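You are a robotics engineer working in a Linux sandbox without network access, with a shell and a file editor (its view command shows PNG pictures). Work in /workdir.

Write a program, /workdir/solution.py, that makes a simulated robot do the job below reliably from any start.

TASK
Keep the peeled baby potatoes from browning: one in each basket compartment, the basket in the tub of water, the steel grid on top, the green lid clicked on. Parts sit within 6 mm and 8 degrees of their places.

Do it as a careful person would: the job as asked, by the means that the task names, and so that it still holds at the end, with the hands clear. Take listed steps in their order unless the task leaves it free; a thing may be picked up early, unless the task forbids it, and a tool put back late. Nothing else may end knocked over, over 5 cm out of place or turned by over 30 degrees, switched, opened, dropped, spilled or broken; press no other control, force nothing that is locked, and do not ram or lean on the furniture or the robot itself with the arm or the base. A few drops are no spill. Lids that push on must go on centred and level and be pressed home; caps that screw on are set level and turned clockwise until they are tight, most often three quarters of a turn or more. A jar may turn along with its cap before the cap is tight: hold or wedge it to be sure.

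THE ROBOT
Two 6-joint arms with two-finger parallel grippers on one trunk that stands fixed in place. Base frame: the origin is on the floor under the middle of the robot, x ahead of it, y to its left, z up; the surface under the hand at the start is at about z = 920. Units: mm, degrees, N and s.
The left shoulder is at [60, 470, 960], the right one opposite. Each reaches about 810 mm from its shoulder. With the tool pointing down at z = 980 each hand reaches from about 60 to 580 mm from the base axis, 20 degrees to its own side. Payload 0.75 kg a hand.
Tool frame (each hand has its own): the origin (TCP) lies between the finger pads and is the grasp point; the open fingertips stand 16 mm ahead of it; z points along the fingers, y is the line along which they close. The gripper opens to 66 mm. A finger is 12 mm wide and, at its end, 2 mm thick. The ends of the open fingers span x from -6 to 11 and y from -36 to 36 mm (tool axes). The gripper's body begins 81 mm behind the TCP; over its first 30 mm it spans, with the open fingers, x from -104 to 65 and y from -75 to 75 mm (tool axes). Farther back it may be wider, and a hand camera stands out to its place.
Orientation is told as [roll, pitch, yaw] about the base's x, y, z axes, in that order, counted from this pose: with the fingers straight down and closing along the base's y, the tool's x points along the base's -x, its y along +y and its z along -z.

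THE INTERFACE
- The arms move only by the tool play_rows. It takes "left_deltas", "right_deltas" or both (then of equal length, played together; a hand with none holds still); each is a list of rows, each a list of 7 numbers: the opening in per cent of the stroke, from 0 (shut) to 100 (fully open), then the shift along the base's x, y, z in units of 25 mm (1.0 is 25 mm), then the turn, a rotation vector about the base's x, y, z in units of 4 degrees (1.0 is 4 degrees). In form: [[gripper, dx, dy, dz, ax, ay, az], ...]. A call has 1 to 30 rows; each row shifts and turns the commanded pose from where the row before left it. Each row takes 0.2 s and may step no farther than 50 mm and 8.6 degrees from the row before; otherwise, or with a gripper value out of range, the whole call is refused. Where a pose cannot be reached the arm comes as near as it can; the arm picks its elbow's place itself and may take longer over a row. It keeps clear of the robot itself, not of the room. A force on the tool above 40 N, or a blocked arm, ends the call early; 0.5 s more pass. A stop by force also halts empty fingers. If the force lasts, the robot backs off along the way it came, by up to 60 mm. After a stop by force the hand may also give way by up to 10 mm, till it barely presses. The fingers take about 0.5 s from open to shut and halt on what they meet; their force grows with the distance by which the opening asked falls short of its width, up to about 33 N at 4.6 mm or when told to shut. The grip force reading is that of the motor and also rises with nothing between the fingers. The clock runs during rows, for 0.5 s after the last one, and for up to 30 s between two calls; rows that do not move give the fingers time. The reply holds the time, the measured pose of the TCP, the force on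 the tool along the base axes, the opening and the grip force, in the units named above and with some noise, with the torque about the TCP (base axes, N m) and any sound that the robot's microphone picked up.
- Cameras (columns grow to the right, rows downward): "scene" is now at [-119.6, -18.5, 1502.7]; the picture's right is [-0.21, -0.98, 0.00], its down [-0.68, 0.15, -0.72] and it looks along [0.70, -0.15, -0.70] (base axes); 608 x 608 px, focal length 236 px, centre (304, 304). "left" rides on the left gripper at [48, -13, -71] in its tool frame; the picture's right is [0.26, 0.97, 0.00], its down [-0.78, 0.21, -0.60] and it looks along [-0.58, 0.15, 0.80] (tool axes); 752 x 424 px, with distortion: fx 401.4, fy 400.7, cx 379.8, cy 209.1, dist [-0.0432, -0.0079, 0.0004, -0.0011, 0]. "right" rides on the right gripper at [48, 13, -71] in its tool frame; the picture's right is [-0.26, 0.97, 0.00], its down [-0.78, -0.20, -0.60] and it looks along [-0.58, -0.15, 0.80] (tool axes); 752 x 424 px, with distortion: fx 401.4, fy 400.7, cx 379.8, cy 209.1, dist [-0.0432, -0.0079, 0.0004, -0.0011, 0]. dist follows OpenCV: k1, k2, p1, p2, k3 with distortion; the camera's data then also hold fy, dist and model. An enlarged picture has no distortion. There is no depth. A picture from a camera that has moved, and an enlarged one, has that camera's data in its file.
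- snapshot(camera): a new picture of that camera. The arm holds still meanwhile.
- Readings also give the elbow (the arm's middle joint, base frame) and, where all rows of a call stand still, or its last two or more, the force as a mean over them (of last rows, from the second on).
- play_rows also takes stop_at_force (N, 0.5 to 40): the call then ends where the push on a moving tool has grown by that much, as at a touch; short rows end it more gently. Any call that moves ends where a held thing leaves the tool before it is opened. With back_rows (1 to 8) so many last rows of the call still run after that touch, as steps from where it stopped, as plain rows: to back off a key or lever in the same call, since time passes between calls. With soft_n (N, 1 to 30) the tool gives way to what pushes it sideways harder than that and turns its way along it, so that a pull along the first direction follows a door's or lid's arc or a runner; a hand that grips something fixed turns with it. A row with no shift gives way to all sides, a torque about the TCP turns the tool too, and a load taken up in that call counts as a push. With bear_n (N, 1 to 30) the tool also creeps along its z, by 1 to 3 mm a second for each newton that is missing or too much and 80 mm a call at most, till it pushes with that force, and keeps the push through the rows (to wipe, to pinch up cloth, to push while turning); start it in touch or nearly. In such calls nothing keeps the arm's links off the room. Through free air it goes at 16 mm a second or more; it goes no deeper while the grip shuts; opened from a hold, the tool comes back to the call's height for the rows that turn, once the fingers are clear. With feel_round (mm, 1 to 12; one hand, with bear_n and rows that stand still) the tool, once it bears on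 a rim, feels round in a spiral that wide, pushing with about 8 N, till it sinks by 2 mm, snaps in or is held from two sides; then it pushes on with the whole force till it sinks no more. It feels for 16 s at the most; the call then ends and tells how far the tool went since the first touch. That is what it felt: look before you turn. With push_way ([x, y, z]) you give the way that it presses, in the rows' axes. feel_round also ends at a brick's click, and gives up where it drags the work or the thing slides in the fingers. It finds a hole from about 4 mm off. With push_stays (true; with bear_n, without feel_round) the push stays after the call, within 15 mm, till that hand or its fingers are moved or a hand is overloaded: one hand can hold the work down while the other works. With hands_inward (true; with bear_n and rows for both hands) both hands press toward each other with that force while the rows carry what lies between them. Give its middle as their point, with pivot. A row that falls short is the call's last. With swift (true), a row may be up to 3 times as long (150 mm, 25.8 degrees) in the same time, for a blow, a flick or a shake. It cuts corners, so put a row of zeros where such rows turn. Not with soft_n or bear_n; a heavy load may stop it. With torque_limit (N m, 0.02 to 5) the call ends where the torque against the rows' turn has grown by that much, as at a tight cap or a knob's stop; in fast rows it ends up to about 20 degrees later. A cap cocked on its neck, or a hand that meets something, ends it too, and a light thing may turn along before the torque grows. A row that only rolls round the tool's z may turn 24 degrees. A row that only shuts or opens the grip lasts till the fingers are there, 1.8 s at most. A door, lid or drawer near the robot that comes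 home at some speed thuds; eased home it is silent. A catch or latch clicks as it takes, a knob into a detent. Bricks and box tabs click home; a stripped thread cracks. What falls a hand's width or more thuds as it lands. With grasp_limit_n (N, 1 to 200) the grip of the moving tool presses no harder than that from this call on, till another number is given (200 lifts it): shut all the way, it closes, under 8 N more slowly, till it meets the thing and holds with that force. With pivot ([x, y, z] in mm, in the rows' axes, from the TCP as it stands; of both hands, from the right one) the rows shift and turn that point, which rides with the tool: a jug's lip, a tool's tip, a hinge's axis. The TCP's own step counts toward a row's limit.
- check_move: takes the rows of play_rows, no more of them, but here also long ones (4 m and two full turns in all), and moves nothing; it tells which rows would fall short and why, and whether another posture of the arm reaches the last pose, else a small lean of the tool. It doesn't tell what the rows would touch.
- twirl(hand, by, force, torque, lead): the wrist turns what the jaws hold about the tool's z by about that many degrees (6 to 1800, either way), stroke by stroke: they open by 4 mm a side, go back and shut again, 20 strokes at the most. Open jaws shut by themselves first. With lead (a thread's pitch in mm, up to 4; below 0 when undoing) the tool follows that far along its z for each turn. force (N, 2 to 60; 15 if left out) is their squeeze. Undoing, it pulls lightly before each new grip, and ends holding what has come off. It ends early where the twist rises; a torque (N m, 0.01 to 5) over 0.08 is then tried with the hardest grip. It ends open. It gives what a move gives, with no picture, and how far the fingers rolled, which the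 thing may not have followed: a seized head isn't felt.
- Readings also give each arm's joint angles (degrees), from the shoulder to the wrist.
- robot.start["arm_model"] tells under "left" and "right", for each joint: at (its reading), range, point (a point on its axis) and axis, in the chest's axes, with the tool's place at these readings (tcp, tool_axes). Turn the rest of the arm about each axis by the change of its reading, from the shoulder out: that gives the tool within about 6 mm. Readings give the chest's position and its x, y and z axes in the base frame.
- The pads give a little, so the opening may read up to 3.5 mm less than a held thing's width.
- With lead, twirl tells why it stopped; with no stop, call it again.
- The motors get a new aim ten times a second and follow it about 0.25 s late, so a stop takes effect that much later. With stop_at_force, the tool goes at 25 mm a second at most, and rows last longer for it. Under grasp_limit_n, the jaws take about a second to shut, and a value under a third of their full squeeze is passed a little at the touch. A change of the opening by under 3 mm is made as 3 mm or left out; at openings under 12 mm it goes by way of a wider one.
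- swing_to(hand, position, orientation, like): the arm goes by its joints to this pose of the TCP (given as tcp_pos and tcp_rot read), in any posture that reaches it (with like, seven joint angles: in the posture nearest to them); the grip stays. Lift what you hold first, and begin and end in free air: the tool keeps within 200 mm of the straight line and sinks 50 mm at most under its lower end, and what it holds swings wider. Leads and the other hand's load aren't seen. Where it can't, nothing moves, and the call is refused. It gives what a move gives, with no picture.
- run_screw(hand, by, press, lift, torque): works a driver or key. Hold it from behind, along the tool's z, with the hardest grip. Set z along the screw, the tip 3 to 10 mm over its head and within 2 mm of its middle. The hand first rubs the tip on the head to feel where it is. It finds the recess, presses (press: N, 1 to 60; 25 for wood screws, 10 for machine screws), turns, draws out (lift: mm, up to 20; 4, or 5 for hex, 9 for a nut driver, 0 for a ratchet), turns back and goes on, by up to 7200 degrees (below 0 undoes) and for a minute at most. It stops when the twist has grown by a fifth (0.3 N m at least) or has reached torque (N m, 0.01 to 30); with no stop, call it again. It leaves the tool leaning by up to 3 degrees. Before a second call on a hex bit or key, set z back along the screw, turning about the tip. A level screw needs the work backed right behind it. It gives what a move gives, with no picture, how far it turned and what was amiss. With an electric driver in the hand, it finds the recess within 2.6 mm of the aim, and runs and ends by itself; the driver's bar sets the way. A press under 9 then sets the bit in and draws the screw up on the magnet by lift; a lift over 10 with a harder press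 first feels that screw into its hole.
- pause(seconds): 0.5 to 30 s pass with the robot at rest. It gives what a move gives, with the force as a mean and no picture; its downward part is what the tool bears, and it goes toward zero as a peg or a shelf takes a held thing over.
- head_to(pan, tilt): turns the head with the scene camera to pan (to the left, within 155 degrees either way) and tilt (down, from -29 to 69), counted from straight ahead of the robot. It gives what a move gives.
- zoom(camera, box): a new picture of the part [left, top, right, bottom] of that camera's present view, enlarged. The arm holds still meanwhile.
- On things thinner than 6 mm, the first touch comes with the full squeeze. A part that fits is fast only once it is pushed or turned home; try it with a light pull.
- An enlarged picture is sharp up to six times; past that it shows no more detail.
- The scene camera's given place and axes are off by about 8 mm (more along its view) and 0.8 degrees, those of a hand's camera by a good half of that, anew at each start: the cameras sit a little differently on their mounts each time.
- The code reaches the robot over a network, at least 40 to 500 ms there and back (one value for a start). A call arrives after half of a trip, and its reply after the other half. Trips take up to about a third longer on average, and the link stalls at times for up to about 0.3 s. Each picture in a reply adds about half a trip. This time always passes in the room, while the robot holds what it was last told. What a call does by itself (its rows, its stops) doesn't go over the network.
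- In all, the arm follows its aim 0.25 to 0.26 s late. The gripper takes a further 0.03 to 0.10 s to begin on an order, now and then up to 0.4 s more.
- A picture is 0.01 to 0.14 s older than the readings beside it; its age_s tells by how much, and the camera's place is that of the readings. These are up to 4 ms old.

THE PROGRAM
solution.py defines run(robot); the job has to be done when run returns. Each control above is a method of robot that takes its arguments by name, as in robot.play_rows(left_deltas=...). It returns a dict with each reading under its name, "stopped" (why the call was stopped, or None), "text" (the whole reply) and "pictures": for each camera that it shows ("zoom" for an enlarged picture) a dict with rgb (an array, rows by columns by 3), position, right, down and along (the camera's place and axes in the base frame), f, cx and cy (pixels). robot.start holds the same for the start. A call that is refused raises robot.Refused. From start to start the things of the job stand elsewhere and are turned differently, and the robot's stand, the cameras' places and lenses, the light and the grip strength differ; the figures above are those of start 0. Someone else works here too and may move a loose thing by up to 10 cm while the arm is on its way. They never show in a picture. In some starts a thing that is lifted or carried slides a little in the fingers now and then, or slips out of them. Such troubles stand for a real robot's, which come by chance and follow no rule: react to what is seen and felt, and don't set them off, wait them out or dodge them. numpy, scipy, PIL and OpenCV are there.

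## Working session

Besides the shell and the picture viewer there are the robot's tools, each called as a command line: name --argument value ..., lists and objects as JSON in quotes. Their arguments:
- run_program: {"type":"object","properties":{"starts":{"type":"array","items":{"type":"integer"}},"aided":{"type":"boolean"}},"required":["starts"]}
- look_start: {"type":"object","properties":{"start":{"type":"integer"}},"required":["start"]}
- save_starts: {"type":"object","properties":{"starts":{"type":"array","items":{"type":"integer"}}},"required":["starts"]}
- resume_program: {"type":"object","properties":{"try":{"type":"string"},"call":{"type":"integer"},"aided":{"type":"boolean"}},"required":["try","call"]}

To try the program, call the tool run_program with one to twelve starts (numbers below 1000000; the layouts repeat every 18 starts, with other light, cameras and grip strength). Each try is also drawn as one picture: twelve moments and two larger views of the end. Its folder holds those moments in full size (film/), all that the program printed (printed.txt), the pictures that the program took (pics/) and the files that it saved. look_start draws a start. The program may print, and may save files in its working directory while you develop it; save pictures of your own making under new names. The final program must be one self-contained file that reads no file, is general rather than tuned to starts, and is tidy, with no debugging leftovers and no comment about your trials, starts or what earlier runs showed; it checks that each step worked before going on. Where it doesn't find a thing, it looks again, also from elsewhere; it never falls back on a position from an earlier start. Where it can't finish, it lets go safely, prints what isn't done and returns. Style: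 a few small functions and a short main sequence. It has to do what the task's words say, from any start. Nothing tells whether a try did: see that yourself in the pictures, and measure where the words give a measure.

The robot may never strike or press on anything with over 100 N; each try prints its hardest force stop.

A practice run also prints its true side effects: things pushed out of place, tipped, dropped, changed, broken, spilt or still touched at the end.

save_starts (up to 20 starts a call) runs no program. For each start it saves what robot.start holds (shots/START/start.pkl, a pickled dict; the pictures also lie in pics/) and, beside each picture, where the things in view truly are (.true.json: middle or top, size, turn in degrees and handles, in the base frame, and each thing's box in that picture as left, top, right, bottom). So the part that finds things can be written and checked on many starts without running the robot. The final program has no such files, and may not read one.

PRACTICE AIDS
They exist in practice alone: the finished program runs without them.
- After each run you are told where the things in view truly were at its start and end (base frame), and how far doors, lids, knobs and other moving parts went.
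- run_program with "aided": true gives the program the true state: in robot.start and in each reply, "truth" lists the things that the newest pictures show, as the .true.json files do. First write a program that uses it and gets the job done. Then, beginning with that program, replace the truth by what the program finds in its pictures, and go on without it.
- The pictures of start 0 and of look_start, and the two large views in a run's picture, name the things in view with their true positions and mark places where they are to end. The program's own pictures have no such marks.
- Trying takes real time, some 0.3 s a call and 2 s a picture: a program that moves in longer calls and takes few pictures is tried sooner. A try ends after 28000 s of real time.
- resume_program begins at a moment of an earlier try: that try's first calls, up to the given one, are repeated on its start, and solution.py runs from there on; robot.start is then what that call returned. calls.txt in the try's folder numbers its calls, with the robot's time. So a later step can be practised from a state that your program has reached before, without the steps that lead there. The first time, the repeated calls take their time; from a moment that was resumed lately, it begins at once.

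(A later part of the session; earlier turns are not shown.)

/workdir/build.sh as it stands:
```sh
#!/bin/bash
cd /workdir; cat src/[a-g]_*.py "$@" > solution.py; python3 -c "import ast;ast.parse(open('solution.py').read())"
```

```bash
cd /workdir && cat src/e_plan.py src/f_job.py src/g_main.py
```

```text
# ---------------------------------------------------------------- choosing grips and ways

HOVER, OVER_POST = 65.0, 106.0
FULL_BASKET, SHOULDER_STRENGTH = 2.1, 9.6  # N, N m
Plan = namedtuple("Plan", "cost arm grip opening end")
NO_PLAN = Plan(np.inf, None, None, None, None)


def backed(pose, distance):
    return shifted(pose, -distance * pose[..., :3, 2])


def posture_costs(arm, q, weight):
    """Costs of runs of postures: near a joint's limit, near an earlier mishap, or too heavy for the shoulder to lift."""
    reach = norm((forward(arm.side, q)[..., :3, 3] - SHOULDER[arm.side])[..., :2])
    strain = (gravity_load(arm.side, q)[..., 1] + weight * reach / 1000)[:, :-1] * (np.diff(q[..., 1]) < -0.5)
    return (np.maximum(12 - joint_margin(q).min(1), 0) ** 2 / 40 + np.maximum(50 - q[..., 2].min(1), 0) ** 2 / 200
            + 10 * np.maximum(strain.max(1) - SHOULDER_STRENGTH, 0)
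            + sum(3 * (abs(q - mishap).max(-1) < 12).any(1) for mishap in arm.mishaps))


def rank(arm, poses, costs, opening, tubes, count=1, weight=0.0):
    """Numbers and costs of the best runs of poses (run, step, 4, 4) that are in reach and clear of things."""
    q = arm.joints_for(poses)
    margin, costs = joint_margin(q).min(1), costs + posture_costs(arm, q, weight)
    waiting = np.flatnonzero((margin > 0) & (abs(np.diff(q, axis=1)).max((1, 2)) < 60))
    waiting, kept = waiting[np.argsort(costs[waiting])], waiting[:0]
    while len(waiting) and (len(kept) < count or costs[waiting[0]] < costs[kept[-1]]):
        runs, waiting = np.split(waiting, [100])
        room = clearance(apply(poses[runs], hand_points(opening)), tubes, poses[runs][..., 0, 3] + 85).min(1)
        costs[runs] += np.maximum(8 - room, 0) ** 2 / 5
        kept = np.r_[kept, runs[room > 0]]
        kept = kept[np.argsort(costs[kept])[:count]]
    return kept, costs[kept]


def best_plan(arm, grips, poses, costs, opening, tubes, weight=0.0):
    kept, costs = rank(arm, poses, costs, opening, tubes, 1, weight)
    return Plan(costs[0], arm, grips[kept[0]], opening, None) if len(kept) else NO_PLAN


def cheapest(plans):
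    return min(plans, key=lambda plan: plan.cost, default=NO_PLAN)


def approach(poses):
    return np.stack([backed(poses, distance) for distance in (HOVER, 35, 15, 0)], 1)


def carry_way(cell, thing, start, end):
    """Poses that take a thing from start to above end: level, and rising in steps over what lies between."""
    radius, below = (SHAPES[thing].tubes[0][1], 0) if isinstance(thing, str) else (26, 18)
    share = np.linspace(0, 1, 2 + int(norm(end[:2, 3] - start[:2, 3]) / 25))
    places = start[:2, 3] + share[:, None] * (end - start)[:2, 3]
    needed = np.where(share < 1, start[2, 3], max(start[2, 3], end[2, 3])) + 25
    for x, y, _, outer, top in obstacles(cell, thing):
        needed = np.maximum(needed, (top + below + 20) * (norm(places - [x, y]) < outer + radius + 20))
    heights = np.maximum.accumulate(needed)
    steps, heights = np.unique(np.c_[np.repeat(range(len(share)), 2)[:-1], np.repeat(heights, 2)[1:]], axis=0).T
    steps, turn = steps.astype(int), (heading(end[:, 0]) - heading(start[:, 0]) + 180) % 360 - 180
    return frame(np.c_[places[steps], heights], about(2, heading(start[:, 0]) + share[steps] * turn))


def part_grips(name):
    """Tool poses, in the part's frame, that take it by its post, hub or knob, with their costs."""
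    bearing, lean = combinations(range(0, 360, 10), range(-55, 56, 5)).T
    axes = tool_axes(bearing, lean)
    return [(backed(frame(SHAPES[name].grip_height * UP, axes), 6), SHAPES[name].grip_width + 30, (lean / 30) ** 2)]


def potato_grips():
    """Tool poses, in the potato's frame, that take it across its waist: deep and wide open, or less so where room is short."""
    askew, flip, lean, sideways = combinations(range(-50, 51, 10), (0, 180), range(-50, 51, 5), range(-24, 25, 6)).T
    grips = frame(axes=tool_axes(askew + flip, lean, 0, sideways))
    costs = (askew / 18) ** 2 + (lean / 30) ** 2 + (sideways / 9) ** 2
    return [(backed(grips, depth), opening, costs + more) for depth, opening, more in ((8, 62, 0), (8, 52, 1), (12, 52, 3))]


def ways_to_take(cell, arm, thing, start, count):
    """For each kind of grip on a thing at start: the best few grips, their opening and their costs."""
    for grips, opening, costs in part_grips(thing) if isinstance(thing, str) else potato_grips():
        kept, costs = rank(arm, approach(start @ grips), costs, opening, obstacles(cell, thing), count)
        if len(kept):
            yield grips[kept], opening, costs


def plan_move(cell, arm, thing, start, places):
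    """For each place, the best grip on a thing at start, and the best turn on its way there."""
    plans, weight = [[] for _ in places], FULL_BASKET if thing == "basket" else 0.0
    for grips, opening, costs in ways_to_take(cell, arm, thing, start, 800 if isinstance(thing, str) else 200):
        for k, turn in combinations(range(len(places)), range(-60, 61, 15)).astype(int):
            end = frame(places[k], about(2, heading(start[:, 0]) + turn))
            way = np.concatenate([[start], carry_way(cell, thing, start, end), [shifted(end, 3 * UP)]])
            plan = best_plan(arm, grips, way @ grips[:, None], costs + (turn / 50) ** 2, opening - 12, obstacles(cell, thing), weight)
            plans[k].append(plan._replace(opening=opening, end=end))
    return [cheapest(group) for group in plans]


def plan_drop(cell, arm, held, free):
    """The tool pose, in the basket's frame, that brings a held potato lowest into a free compartment."""
    basket = cell.parts["basket"]
    k, radius, bearing, lean, sideways = combinations(free, (38, 41, 44), range(0, 360, 15), range(-40, 41, 8), (-10, 0, 10)).T
    axes = tool_axes(bearing, lean, 0, sideways)
    grips = frame(about(2, 45 + 90 * k)[..., 0] * radius[:, None] - axes @ held[:3, 3], axes)
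    slope = np.degrees(np.arccos((axes @ held[:3, 2])[:, 2].clip(-1, 1)))
    kept = (joint_margin(arm.joints_for(basket @ shifted(grips, OVER_POST * UP))) > 0) & (slope < 40)
    grips, quarter, costs = grips[kept], about(2, 90 * k[kept]), ((slope / 25) ** 2 + (sideways / 20) ** 2)[kept]
    fingers = np.concatenate(hand_pieces(2 * POTATO[1] + 7)[:2])
    points = apply(grips, np.r_[fingers, apply(held, circle(1, 0, 12) * POTATO)]) @ quarter
    x, y, z = np.moveaxis(points, -1, 0)

    def lowest(margin):
        r = np.hypot(x, y)
        wall = (r < 73 + margin) & ((np.minimum(x, y) < 1.5 + margin) | (r > 69 - margin))
        return (np.where(r < 7 + margin, 86, np.where(wall, BASKET_RIM, BASKET_FLOOR)) + 2 - z).max(-1, initial=25)

    height = lowest(3.5)
    grips = shifted(grips, height[:, None] * UP)
    way = basket @ np.stack([shifted(grips, (OVER_POST - height[:, None]) * UP), grips], 1)
    low = height < 56
    return best_plan(arm, grips[low], way[low], (costs + height / 5 + lowest(5) / 15)[low], 45, obstacles(cell, "basket"))


def resting_places(cell, thing):
    """Free, even places on the table or the board, the best for both arms first."""
    radius = SHAPES[thing].tubes[0][1] if isinstance(thing, str) else 40
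    tub = cell.place_of("tub")
    places = tub + combinations(range(-85, 70, 5), range(60, 300, 10), (0,))
    view = cell.zoom(places.mean(0), 230)

    def pale(radii, height):
        points = places[:, None] + np.concatenate([circle(r, height, 24) for r in radii])
        return sample(view.blurred("steel", 2), view.project(points)) > 42

    on_board, on_table = pale((10, 23), BOARD).all(1), ~pale((0, radius / 2, radius + 5), 0).any(1)
    places = (places + BOARD * on_board[:, None] * UP)[on_table | on_board]
    for x, y, _, outer, top in obstacles(cell, thing):
        places = places[(norm(places[:, :2] - [x, y]) > outer + radius + 10) | (places[:, 2] > top + 2)]
    stretch = np.maximum(*(norm(places - shoulder) for shoulder in SHOULDER.values()))
    chosen = []
    for place in places[np.argsort(stretch)]:
        if len(chosen) < 3 and all(norm(place - other) > 25 for other in chosen):
            chosen.append(place)
    return [place + (0 if isinstance(thing, str) else POTATO[2]) * UP for place in chosen]


def plan_step(cell, thing, start, finish):
    """The plan finish(arm, start) of either arm if it is good, else a move to where either arm can go on from."""
    arms = cell.arms.values()
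    options = [cheapest(finish(arm, start) for arm in arms)]
    if options[0].cost > 9:
        places = resting_places(cell, thing)
        for first in map(cheapest, zip(*(plan_move(cell, arm, thing, start, places) for arm in arms))):
            if first.cost < np.inf:
                second = cheapest(finish(arm, first.end) for arm in arms)
                options.append(first._replace(cost=max(first.cost, second.cost) + 4))
    return cheapest(options)


def plan_fetch(cell, potato, free):
    def finish(arm, start):
        plan = cheapest(Plan(costs[0], arm, grips[0], opening, None)
                        for grips, opening, costs in ways_to_take(cell, arm, potato, start, 1))
        return plan._replace(cost=plan.cost + plan_drop(cell, arm, inverse(plan.grip), free).cost - 12) if plan.arm else plan

    return plan_step(cell, potato, potato.pose, finish)


def plan_press(cell, arm):
    """The tool pose, in the lid's frame, that sets the shut fingertips on its knob."""
    bearing, lean = combinations(range(0, 360, 10), range(-55, 56, 5)).T
    grips = backed(frame(SHAPES["lid"].height * UP, tool_axes(bearing, lean)), 16)
    return best_plan(arm, grips, approach(cell.parts["lid"] @ grips), (lean / 15) ** 2, 0, obstacles(cell, "lid"))


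# ---------------------------------------------------------------- taking, carrying and letting go

def hover_over(cell, plan, pose, opening):
    """Brings the planned hand in front of a thing, with the other hand out of the way."""
    if plan.cost == np.inf:
        raise Trouble("neither hand can get at it")
    park(cell, but=plan.arm)
    plan.arm.opening = opening
    swing(cell, plan.arm, backed(pose @ plan.grip, HOVER))
    plan.arm.settle(backed(pose @ plan.grip, HOVER), 3)


def grasp(plan, thing, pose, width, force):
    """Goes in, shuts the fingers and makes sure that they hold something of about this width."""
    arm = plan.arm
    arm.opening = plan.opening
    arm.glide(pose @ plan.grip)
    if arm.settle(pose @ plan.grip, 1.2) > 6:
        raise Trouble(f"the {arm.side} hand met something")
    arm.grip(0, grasp_limit_n=force)
    if not 0.7 * width < arm.width < 1.25 * width + 2:
        raise Trouble(f"the {arm.side} hand closed to {arm.width:.0f} mm, not on {width:.0f} mm")
    arm.load, arm.held, arm.taken_from = thing, inverse(arm.pose) @ pose, pose


def carry(arm, way):
    for pose in way:
        arm.glide(pose @ inverse(arm.held), 30)


def lower(arm, end):
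    goal = end @ inverse(arm.held)
    arm.glide(goal, 9)
    arm.settle(goal, 1.5)


def withdraw(arm):
    """Draws the hand up, then back and up."""
    arm.glide(shifted(arm.pose, 10 * UP))
    arm.glide(shifted(arm.pose, [*-HOVER * arm.pose[:2, 2], HOVER]), 15)


def release(cell, arm):
    if isinstance(arm.load, str):
        cell.parts[arm.load] = arm.pose @ arm.held
    arm.load = None
    arm.open_by(14)
    withdraw(arm)


def let_go(cell, arm):
    """After a failed step: puts back whatever the hand still holds, and draws the hand back."""
    failures = Trouble, cell.robot.Refused
    arm.mishaps.append(arm.q)
    if arm.load is not None:
        with suppress(*failures):
            arm.grip(0)
            if arm.width > 8:
                carry(arm, carry_way(cell, arm.load, arm.taken_from, arm.pose @ arm.held)[::-1])
        with suppress(*failures):
            if arm.width > 8:
                lower(arm, upright(arm.pose @ arm.held, arm.taken_from[2, 3]))
    if arm.load is not None or arm.pose[2, 3] < TABLE + 170:
        with suppress(*failures):
            release(cell, arm)


# ---------------------------------------------------------------- potatoes

def free_compartments(cell):
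    """The compartments of the basket in which no potato shows."""
    look_again(cell, "basket")
    basket = cell.parts["basket"]
    view = cell.zoom(basket[:3, 3] + 30 * UP, 110)
    spots = combinations(range(6, 62, 2), range(6, 62, 2), (32,))
    spots = spots[norm(spots[:, :2]) < 64]
    pixels = view.project(np.stack([apply(basket @ frame(axes=about(2, 90 * k)), spots) for k in range(4)]))
    shares = ((sample(view.blurred("pale", 1), pixels) > 125) & (sample(view.blurred("green", 1), pixels) < 18)).mean(1)
    return [k for k in range(4) if shares[k] < 0.07]


def loose_potatoes(cell, views, height):
    """The potatoes outside the basket that these views show."""
    places = places_round(np.array([cell.place_of("tub")[0] + 35, -60, height]), (205, 570))
    for name in ("basket", "tub"):
        places = places[norm((places - cell.place_of(name))[:, :2]) > 88]
    found = []
    for potato in sorted((p for view in views for p in find_potatoes(view, places, 0.82, 100)), key=lambda p: -p.match):
        if all(norm(potato.pose[:3, 3] - other.pose[:3, 3]) > 28 for other in found):
            found.append(potato)
    return found


def choose_potato(cell, free):
    """The potato to fetch next and the plan for it; the hands' cameras search where the scene camera shows none."""
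    lying = TABLE + POTATO[2]
    for views, height in chain([(scene_tiles(cell), lying + BOARD / 2)], (([view], lying) for view in hand_views(cell))):
        cell.potatoes, best = loose_potatoes(cell, views, height), (NO_PLAN, None)
        for potato in sorted(cell.potatoes, key=lambda p: norm(p.pose[:3, 3] - cell.place_of("basket"))):
            misses = sum(norm(potato.pose[:3, 3] - other) < 25 for other in cell.missed)
            plan = plan_fetch(cell, potato, free) if misses < 4 else NO_PLAN
            doubt = 5 * misses + 200 * max(0.93 - potato.match, 0)
            best = min(best, (plan._replace(cost=plan.cost + doubt), potato), key=lambda pair: pair[0].cost)
            if best[0].cost < 5:
                break
        if best[1]:
            return best
    cell.missed.clear()
    raise Trouble("no loose potato is to be seen within reach")


def take_potato(cell, plan, potato):
    place = potato.pose[:3, 3]
    cell.missed.append(place)
    hover_over(cell, plan, potato.pose, plan.opening)
    near = find_potatoes(cell.snapshot(plan.arm), places_round(place, 9), 0.55, 55)
    if not near or norm(near[0].pose[:3, 3] - place) > 13:
        raise Trouble("the potato is not where it was")
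    grasp(plan, potato, frame(crossing(place, [potato, near[0]]), potato.pose[:3, :3]), 2 * POTATO[1], 15)
    cell.missed.pop()
    cell.potatoes = [other for other in cell.potatoes if other is not potato]


def drop_in_basket(cell, arm, free):
    """Carries the held potato low into a free compartment and lets it go there."""
    arm.glide(shifted(arm.pose, 40 * UP), 20)
    for _ in range(4):
        plan = plan_drop(cell, arm, arm.held, free)
        if plan.cost == np.inf:
            raise Trouble("no compartment is in reach")
        above = shifted(plan.grip, (OVER_POST - (plan.grip @ arm.held)[2, 3]) * UP)
        swing(cell, arm, cell.parts["basket"] @ above)
        arm.settle(cell.parts["basket"] @ above, 3)
        if look_again(cell, "basket") < 8:
            break
    basket = cell.parts["basket"]
    arm.settle(basket @ above, 1.5)
    arm.glide(basket @ plan.grip, 9)
    arm.settle(basket @ plan.grip, 1.5)
    arm.load = None
    arm.open_by(8)
    arm.glide(basket @ above, 12)


def fill_basket(cell):
    """True if the basket is full; else brings one more potato nearer."""
    free = free_compartments(cell)
    if not free:
        cell.potatoes = []
        return True
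    plan, potato = choose_potato(cell, free)
    take_potato(cell, plan, potato)
    if plan.end is None:
        drop_in_basket(cell, plan.arm, free)
    else:
        carry(plan.arm, carry_way(cell, potato, plan.arm.taken_from, plan.end))
        lower(plan.arm, plan.end)
        release(cell, plan.arm)


# ---------------------------------------------------------------- basket, grid and lid

def take_part(cell, plan, name):
    arm, shape, pose = plan.arm, SHAPES[name], cell.parts[name]
    hover_over(cell, plan, pose, FULL_OPENING)
    seen = sight(cell.snapshot(arm), name, pose, [5, 5, 5, 2, 2, 2], 12, strictness=0.8)
    handle = shape.grip_height * UP
    if not seen or norm(apply(seen.pose, handle) - apply(pose, handle)) > 10:
        raise Trouble(f"the {name} is not where it was")
    grasp(plan, name, shifted(pose, apply(seen.pose, handle) - apply(pose, handle)), shape.grip_width, 200)
    arm.held = shifted(arm.held, apply(arm.held, handle) * [0, -1, 0])


def line_up(cell, arm, goal):
    """Moves the hand until the scene camera sees the held part at the goal."""
    for _ in range(5):
        arm.settle(goal @ inverse(arm.held), 0.8)
        guess = arm.pose @ arm.held
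        seen = sight(cell.zoom(guess[:3, 3] + 20 * UP, 115), arm.load, guess, [4, 4, 4, 5, 5, 5], 15, (-10, 0), strictness=0.8)
        if not seen:
            raise Trouble(f"the {arm.load} is not seen in the hand")
        arm.held = inverse(arm.pose) @ seen.pose
        if size(gap(seen.pose, guess)) < 1.5:
            return


def deliver(cell, name, seat):
    """Puts a part on its seat in the tub or, where no hand reaches both, down on the way there."""
    plan = plan_step(cell, name, cell.parts[name], lambda arm, start: plan_move(cell, arm, name, start, [seat])[0])
    arm, seated = plan.arm, plan.arm and norm(plan.end[:3, 3] - seat) < 1
    take_part(cell, plan, name)
    way = carry_way(cell, name, arm.taken_from, plan.end)
    carry(arm, way)
    if seated and look_again(cell, "tub") > 3:
        raise Trouble("the tub has been moved")
    line_up(cell, arm, way[-1])
    if seated:
        mouth = upright(plan.end, TABLE + SHAPES["tub"].height + 3) @ inverse(arm.held)
        arm.glide(mouth, 9)
        arm.settle(mouth, 0.7)
    lower(arm, plan.end)
    release(cell, arm)


def seat_in_tub(cell, name):
    look_again(cell, "tub")
    return upright(cell.parts["tub"], TABLE + SEATS[name])[:3, 3]


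def find_post(cell):
    """Finds the sunken basket by the tip of its post, which refraction does not displace; None if it is not there."""
    seat = seat_in_tub(cell, "basket")
    view = cell.zoom(seat + 60 * UP, 110)
    facing = frame(seat, about(2, heading(seat - view.pose[:3, 3])))
    seen = max((refine(view, "post", shifted(facing, shift), [5, 5, 0.3, 0.2, 0.2], 4)
                for shift in combinations((-4, 0, 4), (-4, 0, 4), (0,))), key=lambda sighting: sighting.match)
    if seen.match > SHAPES["post"].least_match and norm(seen.pose[:3, 3] - seat) < 7:
        cell.parts["basket"] = seen.pose
        return seen


def sink_basket(cell):
    """True if the basket stands in the tub; else moves it nearer."""
    if find_post(cell):
        return True
    if fill_basket(cell):
        deliver(cell, "basket", seat_in_tub(cell, "basket"))


def hub_is_on(post):
    """Whether steel covers the post below its green tip."""
    spots = apply(post.pose, combinations((-6,), (-3, 0, 3), (70, 82))).reshape(3, 2, 3)
    shaft, tip = sample(post.view.blurred("green", 1), post.view.project(spots)).mean(0)
    return shaft < 0.45 * tip


def lay_grid(cell):
    """True if the grid lies on the basket; else moves it nearer."""
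    post = find_post(cell)
    if post and hub_is_on(post):
        cell.parts["grid"] = shifted(post.pose, BASKET_RIM * UP)
        return True
    look_again(cell, "grid")
    deliver(cell, "grid", cell.place_of("basket") + BASKET_RIM * UP)


def clicked(cell):
    return any(word in arm.heard for arm in cell.arms.values() for word in ("snap", "click"))


def press_lid(cell):
    """Presses the knob firmly with the shut fingertips, then harder until the lid has clicked."""
    plan = cheapest(plan_press(cell, arm) for arm in cell.arms.values())
    hover_over(cell, plan, cell.parts["lid"], 0)
    arm, touch = plan.arm, cell.parts["lid"] @ plan.grip
    arm.glide(shifted(touch, 8 * UP))
    arm.settle(shifted(touch, 8 * UP))
    arm.glide(touch, 4)
    for force in range(5, 34, 4):
        if force < 18 or not clicked(cell):
            arm.press(force)
            cell.pressed = force > 16
    withdraw(arm)


def close_lid(cell):
    """True if the lid has been pressed home and has clicked; else moves it nearer or presses it."""
    look_again(cell, "lid")
    offset = cell.place_of("lid") - upright(cell.parts["tub"], TABLE + SEATS["lid"])[:3, 3]
    if norm(offset) < 6 and tilt(cell.parts["lid"]) < 1.3:
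        if cell.pressed and clicked(cell):
            return True
        press_lid(cell)
        return False
    cell.pressed = False
    for arm in cell.arms.values():
        arm.heard = ""
    if offset[2] < -40:
        look_again(cell, "tub")
    deliver(cell, "lid", upright(cell.parts["tub"], TABLE + SEATS["lid"])[:3, 3])


# ---------------------------------------------------------------- the job

def get_ready(cell):
    survey(cell)
    for arm in cell.arms.values():
        calibrate(cell, arm)
    return True


def persist(cell, step, rounds):
    """Repeats a step, each time from a fresh look with the hands clear, until it sees its work done."""
    for _ in range(rounds):
        try:
            park(cell)
            if step(cell):
                return True
        except (Trouble, cell.robot.Refused) as trouble:
            print(f"Starting the step anew: {trouble}.")
            for arm in cell.arms.values():
                let_go(cell, arm)
    return False


STEPS = [("finding the parts", get_ready, 3), ("a potato in each compartment", fill_basket, 18),
         ("the basket in the tub", sink_basket, 10), ("the grid on top", lay_grid, 9), ("the lid clicked on", close_lid, 10)]


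def run(robot):
    cell = Cell(robot)
    for done, (_, step, rounds) in enumerate(STEPS):
        if not persist(cell, step, rounds):
            print("Not done:", "; ".join(name for name, _, _ in STEPS[done:]))
            with suppress(Trouble):
                park(cell)
            return
    print("Done: the potatoes are under water, under the grid and the lid.")
```

```bash
cd /workdir && ./build.sh src/z_debug.py && python3 -c "import solution" ; rm -f log.txt; ls runs | tail -3
```

```text
015_start159
015_start160
015_start161
```

run_program --starts '[162,163,166,168,173,174,177,179,185,188,194,190]' --aided true

```text
start 162: the program ran to its end; ended at 677 s after 419 calls; force stops 0; side effects: none; picture: runs/016_start162/film.png
truly, at the start (base frame, mm): soaking basket middle [471.0, 162.0, 963.0], turned -87.0 degrees; baby potato middle [316.0, 170.0, 945.0], turned -4.0 degrees; baby potato middle [337.0, 79.0, 945.0], turned -172.0 degrees; baby potato middle [321.0, 20.0, 945.0], turned -178.0 degrees; baby potato middle [277.0, -45.0, 940.0], turned -156.0 degrees; steel sinker grid middle [464.0, -13.0, 934.0], turned -99.0 degrees; soaking tub lid middle [442.0, -501.0, 938.0], turned 83.0 degrees; glass soaking tub middle [395.0, -190.0, 970.0], turned -90.0 degrees; narrow prep board middle [319.0, 58.0, 924.0], turned -88.0 degrees; measuring jug middle [630.0, -50.0, 992.0], turned -90.0 degrees
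truly, at the end (base frame, mm): soaking basket middle [396.0, -191.0, 969.0], turned -87.0 degrees; baby potato middle [420.0, -152.0, 946.0], turned 54.0 degrees; baby potato middle [426.0, -221.0, 947.0], turned -54.0 degrees; baby potato middle [369.0, -224.0, 947.0], turned -129.0 degrees; steel sinker grid middle [397.0, -191.0, 990.0], turned -102.0 degrees; soaking tub lid middle [395.0, -190.0, 1031.0], turned 83.0 degrees; glass soaking tub middle [395.0, -190.0, 970.0], turned -90.0 degrees; cloth drawer middle [459.0, -450.0, 781.0], slid to 0.0 (shut 0.0, open 350.0)
truly, parts that move: cloth drawer slides from 0 (shut) to 350 (open) mm: 0 at the start, 0 to 0 on the way, 0 at the end
Done: the potatoes are under water, under the grid and the lid.

start 163: the program ran to its end; ended at 697 s after 462 calls; force stops 0; side effects: none; picture: runs/016_start163/film.png
truly, at the start (base frame, mm): soaking basket middle [455.0, 115.0, 963.0], turned -90.0 degrees; baby potato middle [296.0, 148.0, 945.0], turned -96.0 degrees; baby potato middle [278.0, -283.0, 936.0], turned -90.0 degrees; baby potato middle [326.0, -13.0, 945.0], turned -175.0 degrees; steel sinker grid middle [478.0, -50.0, 934.0], turned -95.0 degrees; soaking tub lid middle [407.0, -460.0, 938.0], turned -106.0 degrees; glass soaking tub middle [395.0, -240.0, 970.0], turned -90.0 degrees
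truly, at the end (base frame, mm): soaking basket middle [397.0, -241.0, 969.0], turned -91.0 degrees; baby potato middle [373.0, -210.0, 946.0], turned -72.0 degrees; baby potato middle [372.0, -270.0, 946.0], turned -110.0 degrees; baby potato middle [427.0, -272.0, 947.0], turned 115.0 degrees; baby potato middle [435.0, -216.0, 946.0], turned -140.0 degrees; steel sinker grid middle [397.0, -242.0, 990.0], turned -95.0 degrees; soaking tub lid middle [395.0, -240.0, 1031.0], turned -107.0 degrees; glass soaking tub middle [395.0, -240.0, 970.0], turned -90.0 degrees; cloth drawer middle [459.0, -500.0, 781.0], slid to 0.0 (shut 0.0, open 350.0)
truly, parts that move: cloth drawer slides from 0 (shut) to 350 (open) mm: 0 at the start, 0 to 0 on the way, 0 at the end
Starting the step anew: the left arm stopped: stopped in row 1 (left hand): the held thing left the tool; the commanded pose is now the measured one.
Done: the potatoes are under water, under the grid and the lid.

start 166: the program ran to its end; ended at 714 s after 482 calls; force stops 0; side effects: none; picture: runs/016_start166/film.png
truly, at the start (base frame, mm): soaking basket middle [557.0, 339.0, 963.0], turned -101.0 degrees; baby potato middle [368.0, 331.0, 939.0], turned -90.0 degrees; baby potato middle [413.0, 250.0, 945.0], turned 8.0 degrees; baby potato middle [416.0, 174.0, 945.0], turned -179.0 degrees; baby potato middle [541.0, -183.0, 936.0], turned -39.0 degrees; steel sinker grid middle [563.0, 140.0, 934.0], turned -83.0 degrees; soaking tub lid middle [512.0, -369.0, 938.0], turned 19.0 degrees; narrow prep board middle [414.0, 212.0, 924.0], turned -89.0 degrees; glass soaking tub middle [495.0, -40.0, 970.0], turned -90.0 degrees
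truly, at the end (base frame, mm): steel sinker grid middle [496.0, -40.0, 990.0], turned -93.0 degrees; soaking tub lid middle [495.0, -40.0, 1032.0], turned 19.0 degrees; narrow prep board middle [414.0, 212.0, 924.0], turned -89.0 degrees
truly, parts that move: cloth drawer slides from 0 (shut) to 350 (open) mm: 0 at the start, 0 to 0 on the way, 0 at the end
Done: the potatoes are under water, under the grid and the lid.

start 168: the program ran to its end; ended at 756 s after 410 calls; force stops 0; side effects: none; picture: runs/016_start168/film.png
truly, at the start (base frame, mm): soaking basket middle [454.0, 96.0, 963.0], turned -89.0 degrees; baby potato middle [333.0, 134.0, 945.0], turned 14.0 degrees; baby potato middle [275.0, 61.0, 937.0], turned -109.0 degrees; baby potato middle [322.0, -8.0, 945.0], turned 180.0 degrees; baby potato middle [297.0, -101.0, 945.0], turned -43.0 degrees; steel sinker grid middle [483.0, -71.0, 934.0], turned -89.0 degrees; soaking tub lid middle [384.0, -469.0, 938.0], turned -79.0 degrees; glass soaking tub middle [395.0, -240.0, 970.0], turned -90.0 degrees; narrow prep board middle [322.0, 30.0, 924.0], turned -90.0 degrees; measuring jug middle [630.0, -100.0, 992.0], turned -90.0 degrees
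truly, at the end (base frame, mm): soaking basket middle [395.0, -240.0, 969.0], turned -91.0 degrees; baby potato middle [429.0, -215.0, 946.0], turned 40.0 degrees; baby potato middle [369.0, -275.0, 946.0], turned -144.0 degrees; baby potato middle [368.0, -214.0, 947.0], turned -49.0 degrees; baby potato middle [430.0, -268.0, 946.0], turned -60.0 degrees; steel sinker grid middle [396.0, -241.0, 990.0], turned -89.0 degrees; soaking tub lid middle [395.0, -240.0, 1031.0], turned -79.0 degrees; glass soaking tub middle [395.0, -240.0, 970.0], turned -90.0 degrees; cloth drawer middle [459.0, -500.0, 781.0], slid to 0.0 (shut 0.0, open 350.0)
truly, parts that move: cloth drawer slides from 0 (shut) to 350 (open) mm: 0 at the start, 0 to 0 on the way, 0 at the end
Done: the potatoes are under water, under the grid and the lid.

start 173: the program ran to its end; ended at 669 s after 397 calls; force stops 0; side effects: none; picture: runs/016_start173/film.png
truly, at the start (base frame, mm): soaking basket middle [520.0, 127.0, 963.0], turned -92.0 degrees; baby potato middle [354.0, 164.0, 945.0], turned -156.0 degrees; baby potato middle [365.0, 77.0, 945.0], turned 42.0 degrees; baby potato middle [382.0, 2.0, 945.0], turned 78.0 degrees; baby potato middle [335.0, -85.0, 945.0], turned -28.0 degrees; steel sinker grid middle [505.0, -58.0, 934.0], turned -90.0 degrees; soaking tub lid middle [421.0, -482.0, 938.0], turned -3.0 degrees; glass soaking tub middle [445.0, -240.0, 970.0], turned -90.0 degrees; narrow prep board middle [358.0, 33.0, 924.0], turned -88.0 degrees; measuring jug middle [680.0, -100.0, 992.0], turned -90.0 degrees
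truly, at the end (base frame, mm): soaking basket middle [447.0, -241.0, 969.0], turned -92.0 degrees; baby potato middle [485.0, -216.0, 946.0], turned -166.0 degrees; baby potato middle [421.0, -209.0, 947.0], turned 117.0 degrees; baby potato middle [419.0, -278.0, 947.0], turned -145.0 degrees; baby potato middle [471.0, -275.0, 946.0], turned -45.0 degrees; steel sinker grid middle [447.0, -240.0, 990.0], turned -89.0 degrees; soaking tub lid middle [445.0, -240.0, 1032.0], turned -3.0 degrees; glass soaking tub middle [445.0, -240.0, 970.0], turned -90.0 degrees; cloth drawer middle [509.0, -500.0, 781.0], slid to 0.0 (shut 0.0, open 350.0)
truly, parts that move: cloth drawer slides from 0 (shut) to 350 (open) mm: 0 at the start, 0 to 0 on the way, 0 at the end
Done: the potatoes are under water, under the grid and the lid.

start 174: the program ran to its end; ended at 883 s after 520 calls; force stops 0; side effects: none; picture: runs/016_start174/film.png
truly, at the start (base frame, mm): soaking basket middle [562.0, 258.0, 963.0], turned -85.0 degrees; baby potato middle [377.0, 270.0, 939.0], turned -54.0 degrees; baby potato middle [369.0, 201.0, 936.0], turned 104.0 degrees; baby potato middle [426.0, 143.0, 945.0], turned 179.0 degrees; baby potato middle [437.0, 43.0, 945.0], turned 91.0 degrees; steel sinker grid middle [550.0, 85.0, 934.0], turned -88.0 degrees; soaking tub lid middle [531.0, -403.0, 938.0], turned -171.0 degrees; glass soaking tub middle [495.0, -90.0, 970.0], turned -90.0 degrees; narrow prep board middle [426.0, 181.0, 924.0], turned -91.0 degrees
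truly, at the end (base frame, mm): steel sinker grid middle [491.0, -89.0, 990.0], turned -94.0 degrees; soaking tub lid middle [495.0, -90.0, 1032.0], turned -171.0 degrees; narrow prep board middle [426.0, 181.0, 924.0], turned -90.0 degrees
truly, parts that move: cloth drawer slides from 0 (shut) to 350 (open) mm: 0 at the start, 0 to 0 on the way, 0 at the end
Starting the step anew: the grid is not where it was.
Done: the potatoes are under water, under the grid and the lid.

start 177: the program ran to its end; ended at 795 s after 529 calls; force stops 0; side effects: none; picture: runs/016_start177/film.png
truly, at the start (base frame, mm): soaking basket middle [455.0, 215.0, 963.0], turned -90.0 degrees; baby potato middle [343.0, 264.0, 945.0], turned 0.0 degrees; baby potato middle [321.0, 168.0, 945.0], turned 7.0 degrees; baby potato middle [277.0, 82.0, 940.0], turned -138.0 degrees; baby potato middle [345.0, -12.0, 945.0], turned -107.0 degrees; steel sinker grid middle [455.0, 42.0, 934.0], turned -90.0 degrees; soaking tub lid middle [395.0, -396.0, 938.0], turned 92.0 degrees; narrow prep board middle [322.0, 130.0, 924.0], turned -90.0 degrees; glass soaking tub middle [395.0, -140.0, 970.0], turned -90.0 degrees; measuring jug middle [630.0, 0.0, 992.0], turned -90.0 degrees; sponge middle [620.0, 220.0, 936.0]
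truly, at the end (base frame, mm): steel sinker grid middle [398.0, -140.0, 990.0], turned -89.0 degrees; soaking tub lid middle [395.0, -140.0, 1032.0], turned 94.0 degrees; cloth drawer middle [459.0, -400.0, 781.0], slid to 0.0 (shut 0.0, open 350.0); glass soaking tub middle [395.0, -140.0, 970.0], turned -90.0 degrees
truly, parts that move: cloth drawer slides from 0 (shut) to 350 (open) mm: 0 at the start, 0 to 0 on the way, 0 at the end
Starting the step anew: the right arm stopped: stopped in row 4 (right hand): the held thing left the tool; the commanded pose is now the measured one.
Done: the potatoes are under water, under the grid and the lid.

start 179: the program ran to its end; ended at 714 s after 474 calls; force stops 0; side effects: none; picture: runs/016_start179/film.png
truly, at the start (base frame, mm): soaking basket middle [471.0, 319.0, 963.0], turned -90.0 degrees; baby potato middle [314.0, 331.0, 945.0], turned -1.0 degrees; baby potato middle [320.0, 257.0, 945.0], turned 12.0 degrees; baby potato middle [282.0, 151.0, 938.0], turned -35.0 degrees; steel sinker grid middle [477.0, 154.0, 934.0], turned -87.0 degrees; soaking tub lid middle [421.0, -284.0, 938.0], turned -58.0 degrees; narrow prep board middle [324.0, 220.0, 924.0], turned -85.0 degrees; glass soaking tub middle [395.0, -40.0, 970.0], turned -90.0 degrees; measuring jug middle [630.0, 100.0, 992.0], turned -90.0 degrees; sponge middle [620.0, 320.0, 936.0]; peeled potato middle [690.0, -581.0, 982.0], turned -71.0 degrees; cloth drawer middle [459.0, -300.0, 781.0], slid to 0.0 (shut 0.0, open 350.0)
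truly, at the end (base frame, mm): steel sinker grid middle [392.0, -40.0, 990.0], turned -101.0 degrees; soaking tub lid middle [393.0, -39.0, 1031.0], turned -58.0 degrees; narrow prep board middle [324.0, 220.0, 924.0], turned -85.0 degrees; sponge middle [620.0, 320.0, 936.0]; peeled potato middle [690.0, -581.0, 982.0], turned -71.0 degrees
truly, parts that move: cloth drawer slides from 0 (shut) to 350 (open) mm: 0 at the start, 0 to 0 on the way, 0 at the end
Starting the step anew: the grid is not where it was.
Done: the potatoes are under water, under the grid and the lid.

start 185: the program ran to its end; ended at 636 s after 417 calls; force stops 0; side effects: none; picture: runs/016_start185/film.png
truly, at the start (base frame, mm): soaking basket middle [507.0, 364.0, 963.0], turned -96.0 degrees; baby potato middle [362.0, 247.0, 945.0], turned 0.0 degrees; baby potato middle [349.0, 353.0, 945.0], turned -29.0 degrees; baby potato middle [332.0, 27.0, 936.0], turned -88.0 degrees; baby potato middle [358.0, 140.0, 945.0], turned -19.0 degrees; steel sinker grid middle [513.0, 181.0, 934.0], turned 91.0 degrees; soaking tub lid middle [431.0, -234.0, 938.0], turned 139.0 degrees; narrow prep board middle [361.0, 268.0, 924.0], turned -91.0 degrees; glass soaking tub middle [445.0, 10.0, 970.0], turned -90.0 degrees
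truly, at the end (base frame, mm): steel sinker grid middle [442.0, 9.0, 990.0], turned 77.0 degrees; soaking tub lid middle [445.0, 10.0, 1031.0], turned 139.0 degrees; narrow prep board middle [361.0, 268.0, 924.0], turned -91.0 degrees
truly, parts that move: cloth drawer slides from 0 (shut) to 350 (open) mm: 0 at the start, 0 to 0 on the way, 0 at the end
Starting the step anew: the left arm stopped: stopped in row 4 (left hand): the held thing left the tool; the commanded pose is now the measured one.
Done: the potatoes are under water, under the grid and the lid.

start 188: the program ran to its end; ended at 645 s after 426 calls; force stops 0; side effects: none; picture: runs/016_start188/film.png
truly, at the start (base frame, mm): soaking basket middle [455.0, 315.0, 963.0], turned -90.0 degrees; baby potato middle [318.0, 340.0, 945.0], turned -4.0 degrees; baby potato middle [325.0, 281.0, 945.0], turned -13.0 degrees; baby potato middle [323.0, 190.0, 945.0], turned -178.0 degrees; baby potato middle [281.0, 122.0, 939.0], turned -105.0 degrees; steel sinker grid middle [480.0, 137.0, 934.0], turned -91.0 degrees; soaking tub lid middle [421.0, -309.0, 938.0], turned -105.0 degrees; narrow prep board middle [322.0, 228.0, 924.0], turned -88.0 degrees; glass soaking tub middle [395.0, -40.0, 970.0], turned -90.0 degrees; measuring jug middle [630.0, 100.0, 992.0], turned -90.0 degrees; sponge middle [620.0, 320.0, 936.0]; cloth drawer middle [459.0, -300.0, 781.0], slid to 0.0 (shut 0.0, open 350.0); peeled potato middle [690.0, -581.0, 982.0], turned -71.0 degrees
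truly, at the end (base frame, mm): steel sinker grid middle [396.0, -41.0, 990.0], turned -95.0 degrees; soaking tub lid middle [395.0, -40.0, 1031.0], turned -105.0 degrees; narrow prep board middle [322.0, 228.0, 924.0], turned -88.0 degrees; peeled potato middle [690.0, -581.0, 982.0], turned -71.0 degrees; sponge middle [620.0, 320.0, 936.0]
truly, parts that move: cloth drawer slides from 0 (shut) to 350 (open) mm: 0 at the start, 0 to 0 on the way, 0 at the end
Done: the potatoes are under water, under the grid and the lid.

start 194: the program ran to its end; ended at 755 s after 397 calls; force stops 0; side effects: none; picture: runs/016_start194/film.png
truly, at the start (base frame, mm): soaking basket middle [567.0, 322.0, 963.0], turned -89.0 degrees; baby potato middle [445.0, 364.0, 945.0], turned 82.0 degrees; baby potato middle [440.0, 249.0, 945.0], turned -176.0 degrees; baby potato middle [422.0, 192.0, 945.0], turned 180.0 degrees; baby potato middle [428.0, 85.0, 945.0], turned -72.0 degrees; steel sinker grid middle [585.0, 154.0, 934.0], turned -91.0 degrees; soaking tub lid middle [461.0, -268.0, 938.0], turned -135.0 degrees; narrow prep board middle [422.0, 230.0, 924.0], turned -90.0 degrees; glass soaking tub middle [495.0, -40.0, 970.0], turned -90.0 degrees
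truly, at the end (base frame, mm): steel sinker grid middle [497.0, -41.0, 990.0], turned -66.0 degrees; soaking tub lid middle [495.0, -40.0, 1032.0], turned -134.0 degrees; narrow prep board middle [422.0, 230.0, 924.0], turned -90.0 degrees
truly, parts that move: cloth drawer slides from 0 (shut) to 350 (open) mm: 0 at the start, 0 to 0 on the way, 0 at the end
Done: the potatoes are under water, under the grid and the lid.

start 190: the program ran to its end; ended at 582 s after 401 calls; force stops 0; side effects: none; picture: runs/016_start190/film.png
truly, at the start (base frame, mm): soaking basket middle [505.0, 265.0, 963.0], turned -90.0 degrees; baby potato middle [372.0, 292.0, 945.0], turned -6.0 degrees; baby potato middle [389.0, 214.0, 945.0], turned 7.0 degrees; baby potato middle [327.0, 120.0, 938.0], turned -116.0 degrees; baby potato middle [390.0, 41.0, 945.0], turned -111.0 degrees; steel sinker grid middle [520.0, 104.0, 934.0], turned -89.0 degrees; soaking tub lid middle [474.0, -375.0, 938.0], turned -160.0 degrees; narrow prep board middle [372.0, 180.0, 924.0], turned -90.0 degrees; glass soaking tub middle [445.0, -90.0, 970.0], turned -90.0 degrees; measuring jug middle [680.0, 50.0, 992.0], turned -90.0 degrees
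truly, at the end (base frame, mm): steel sinker grid middle [450.0, -90.0, 990.0], turned -112.0 degrees; soaking tub lid middle [445.0, -90.0, 1031.0], turned -161.0 degrees; narrow prep board middle [371.0, 181.0, 924.0], turned -90.0 degrees
truly, parts that move: cloth drawer slides from 0 (shut) to 350 (open) mm: 0 at the start, 0 to 0 on the way, 0 at the end
Done: the potatoes are under water, under the grid and the lid.
```

View /workdir/runs/016_start162/film.png

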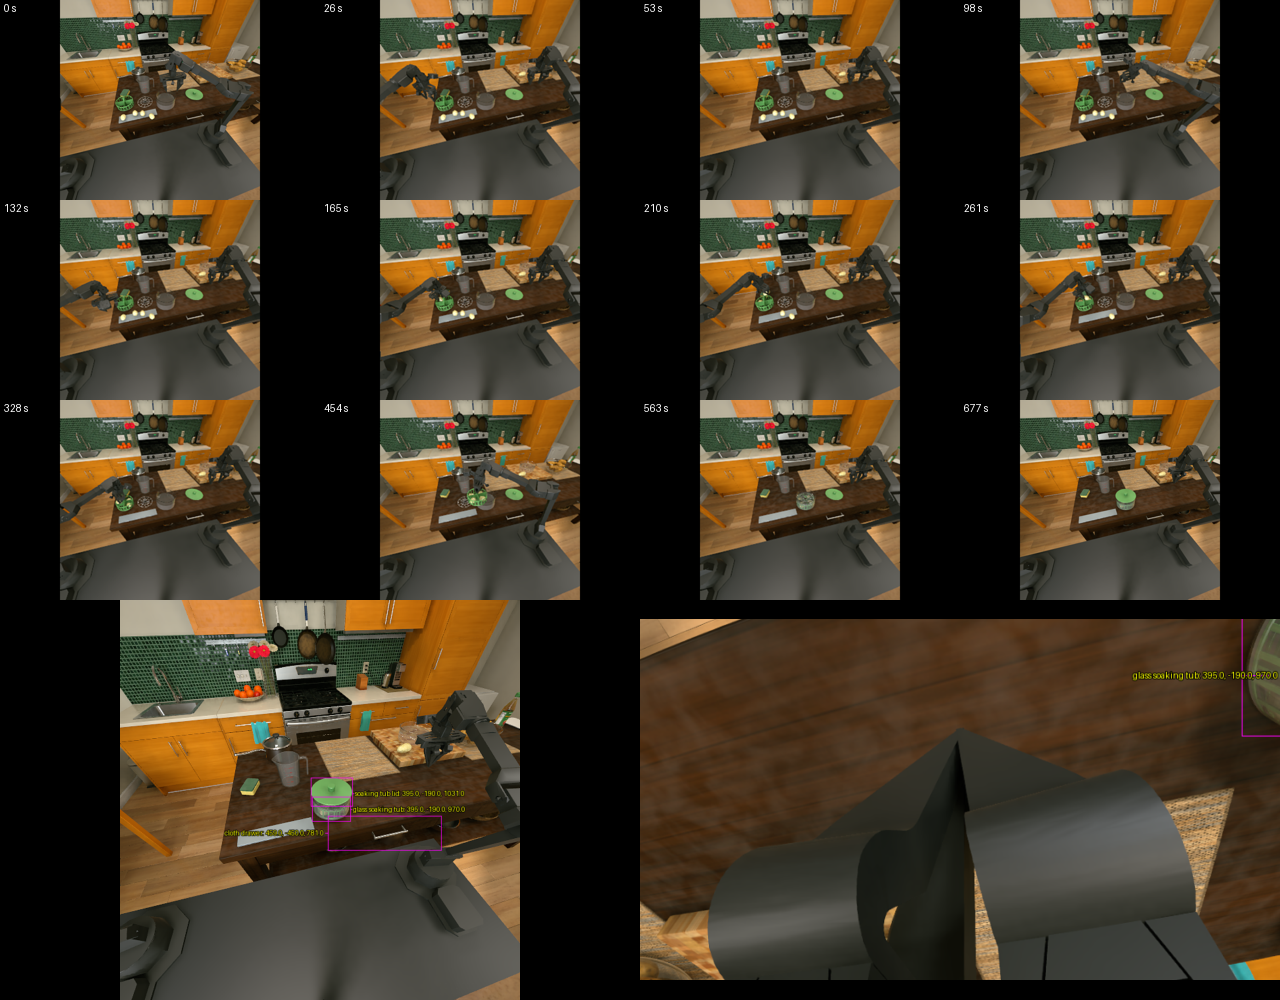

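View /workdir/start0/pics/000_scene.png

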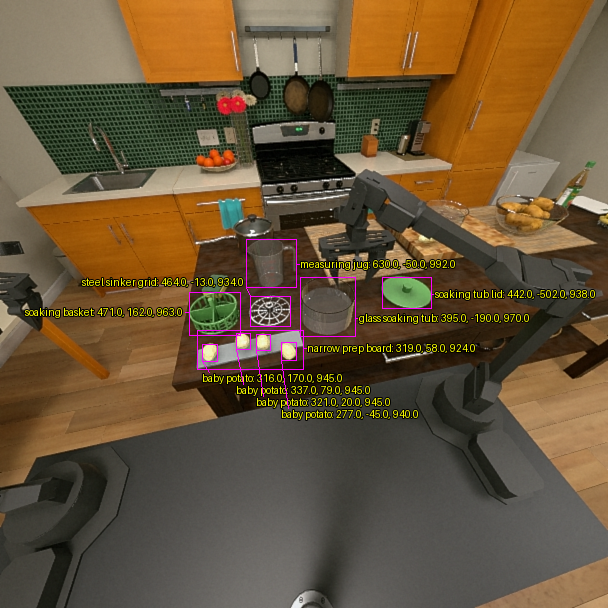

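```bash
cd /workdir && ls runs/016_start162 runs/016_start162/film start0 start0/pics; ls shots/0 shots/0/pics; cat shots/0/pics/*scene*.true.json | head -c 3500
```

```text
runs/016_start162:
calls.txt
film
film.png
log.txt
pics
printed.txt
servo.pkl
solution.py
states.pkl

runs/016_start162/film:
00_0s.png
01_26s.png
02_53s.png
03_98s.png
04_132s.png
05_165s.png
06_210s.png
07_261s.png
08_328s.png
09_454s.png
10_563s.png
11_677s.png

start0:
pics

start0/pics:
000_left.json
000_left.png
000_right.json
000_right.png
000_scene.json
000_scene.png
shots/0:
pics
start.pkl

shots/0/pics:
000_left.json
000_left.png
000_left.true.json
000_right.json
000_right.png
000_right.true.json
000_scene.json
000_scene.png
000_scene.true.json
{"time_s": 0.0, "things": [{"name": "soaking basket", "centre": [471.0, 162.0, 963.0], "size": [146.0, 146.0, 86.0], "yaw": -87.0, "tilt": 0, "foot_top_z": [920.0, 1006.0], "box": [189, 292, 240, 335]}, {"name": "baby potato", "centre": [316.0, 170.0, 945.0], "size": [50.0, 38.0, 34.0], "yaw": -4.0, "tilt": 3, "foot_top_z": [926.0, 963.0], "box": [202, 344, 217, 361]}, {"name": "baby potato", "centre": [337.0, 79.0, 945.0], "size": [50.0, 38.0, 34.0], "yaw": -173.0, "tilt": 3, "foot_top_z": [926.0, 963.0], "box": [236, 333, 250, 349]}, {"name": "baby potato", "centre": [321.0, 20.0, 945.0], "size": [50.0, 38.0, 34.0], "yaw": -178.0, "tilt": 3, "foot_top_z": [926.0, 963.0], "box": [256, 334, 270, 350]}, {"name": "baby potato", "centre": [277.0, -45.0, 940.0], "size": [50.0, 38.0, 34.0], "yaw": -156.0, "tilt": 31, "foot_top_z": [910.0, 970.0], "box": [281, 342, 296, 360]}, {"name": "steel sinker grid", "centre": [464.0, -13.0, 934.0], "size": [138.0, 138.0, 28.0], "yaw": -99.0, "tilt": 0, "foot_top_z": [920.0, 948.0], "box": [250, 296, 290, 326]}, {"name":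 "soaking tub lid", "centre": [442.0, -502.0, 938.0], "size": [170.0, 170.0, 36.0], "yaw": 83.0, "tilt": 0, "foot_top_z": [920.0, 956.0], "box": [382, 277, 431, 308]}, {"name": "glass soaking tub", "centre": [395.0, -190.0, 970.0], "size": [164.0, 164.0, 100.0], "yaw": -90.0, "tilt": 0, "foot_top_z": [920.0, 1020.0], "box": [300, 277, 355, 336]}, {"name": "narrow prep board", "centre": [319.0, 58.0, 924.0], "size": [300.0, 62.0, 8.0], "yaw": -88.0, "tilt": 0, "foot_top_z": [920.0, 928.0], "box": [197, 330, 303, 369]}, {"name": "measuring jug", "centre": [630.0, -50.0, 992.0], "size": [173.0, 120.0, 145.0], "yaw": -90.0, "tilt": 0, "foot_top_z": [920.0, 1065.0], "handles": [[630.0, -131.0, 1000.0]], "box": [246, 239, 296, 287]}]}
```

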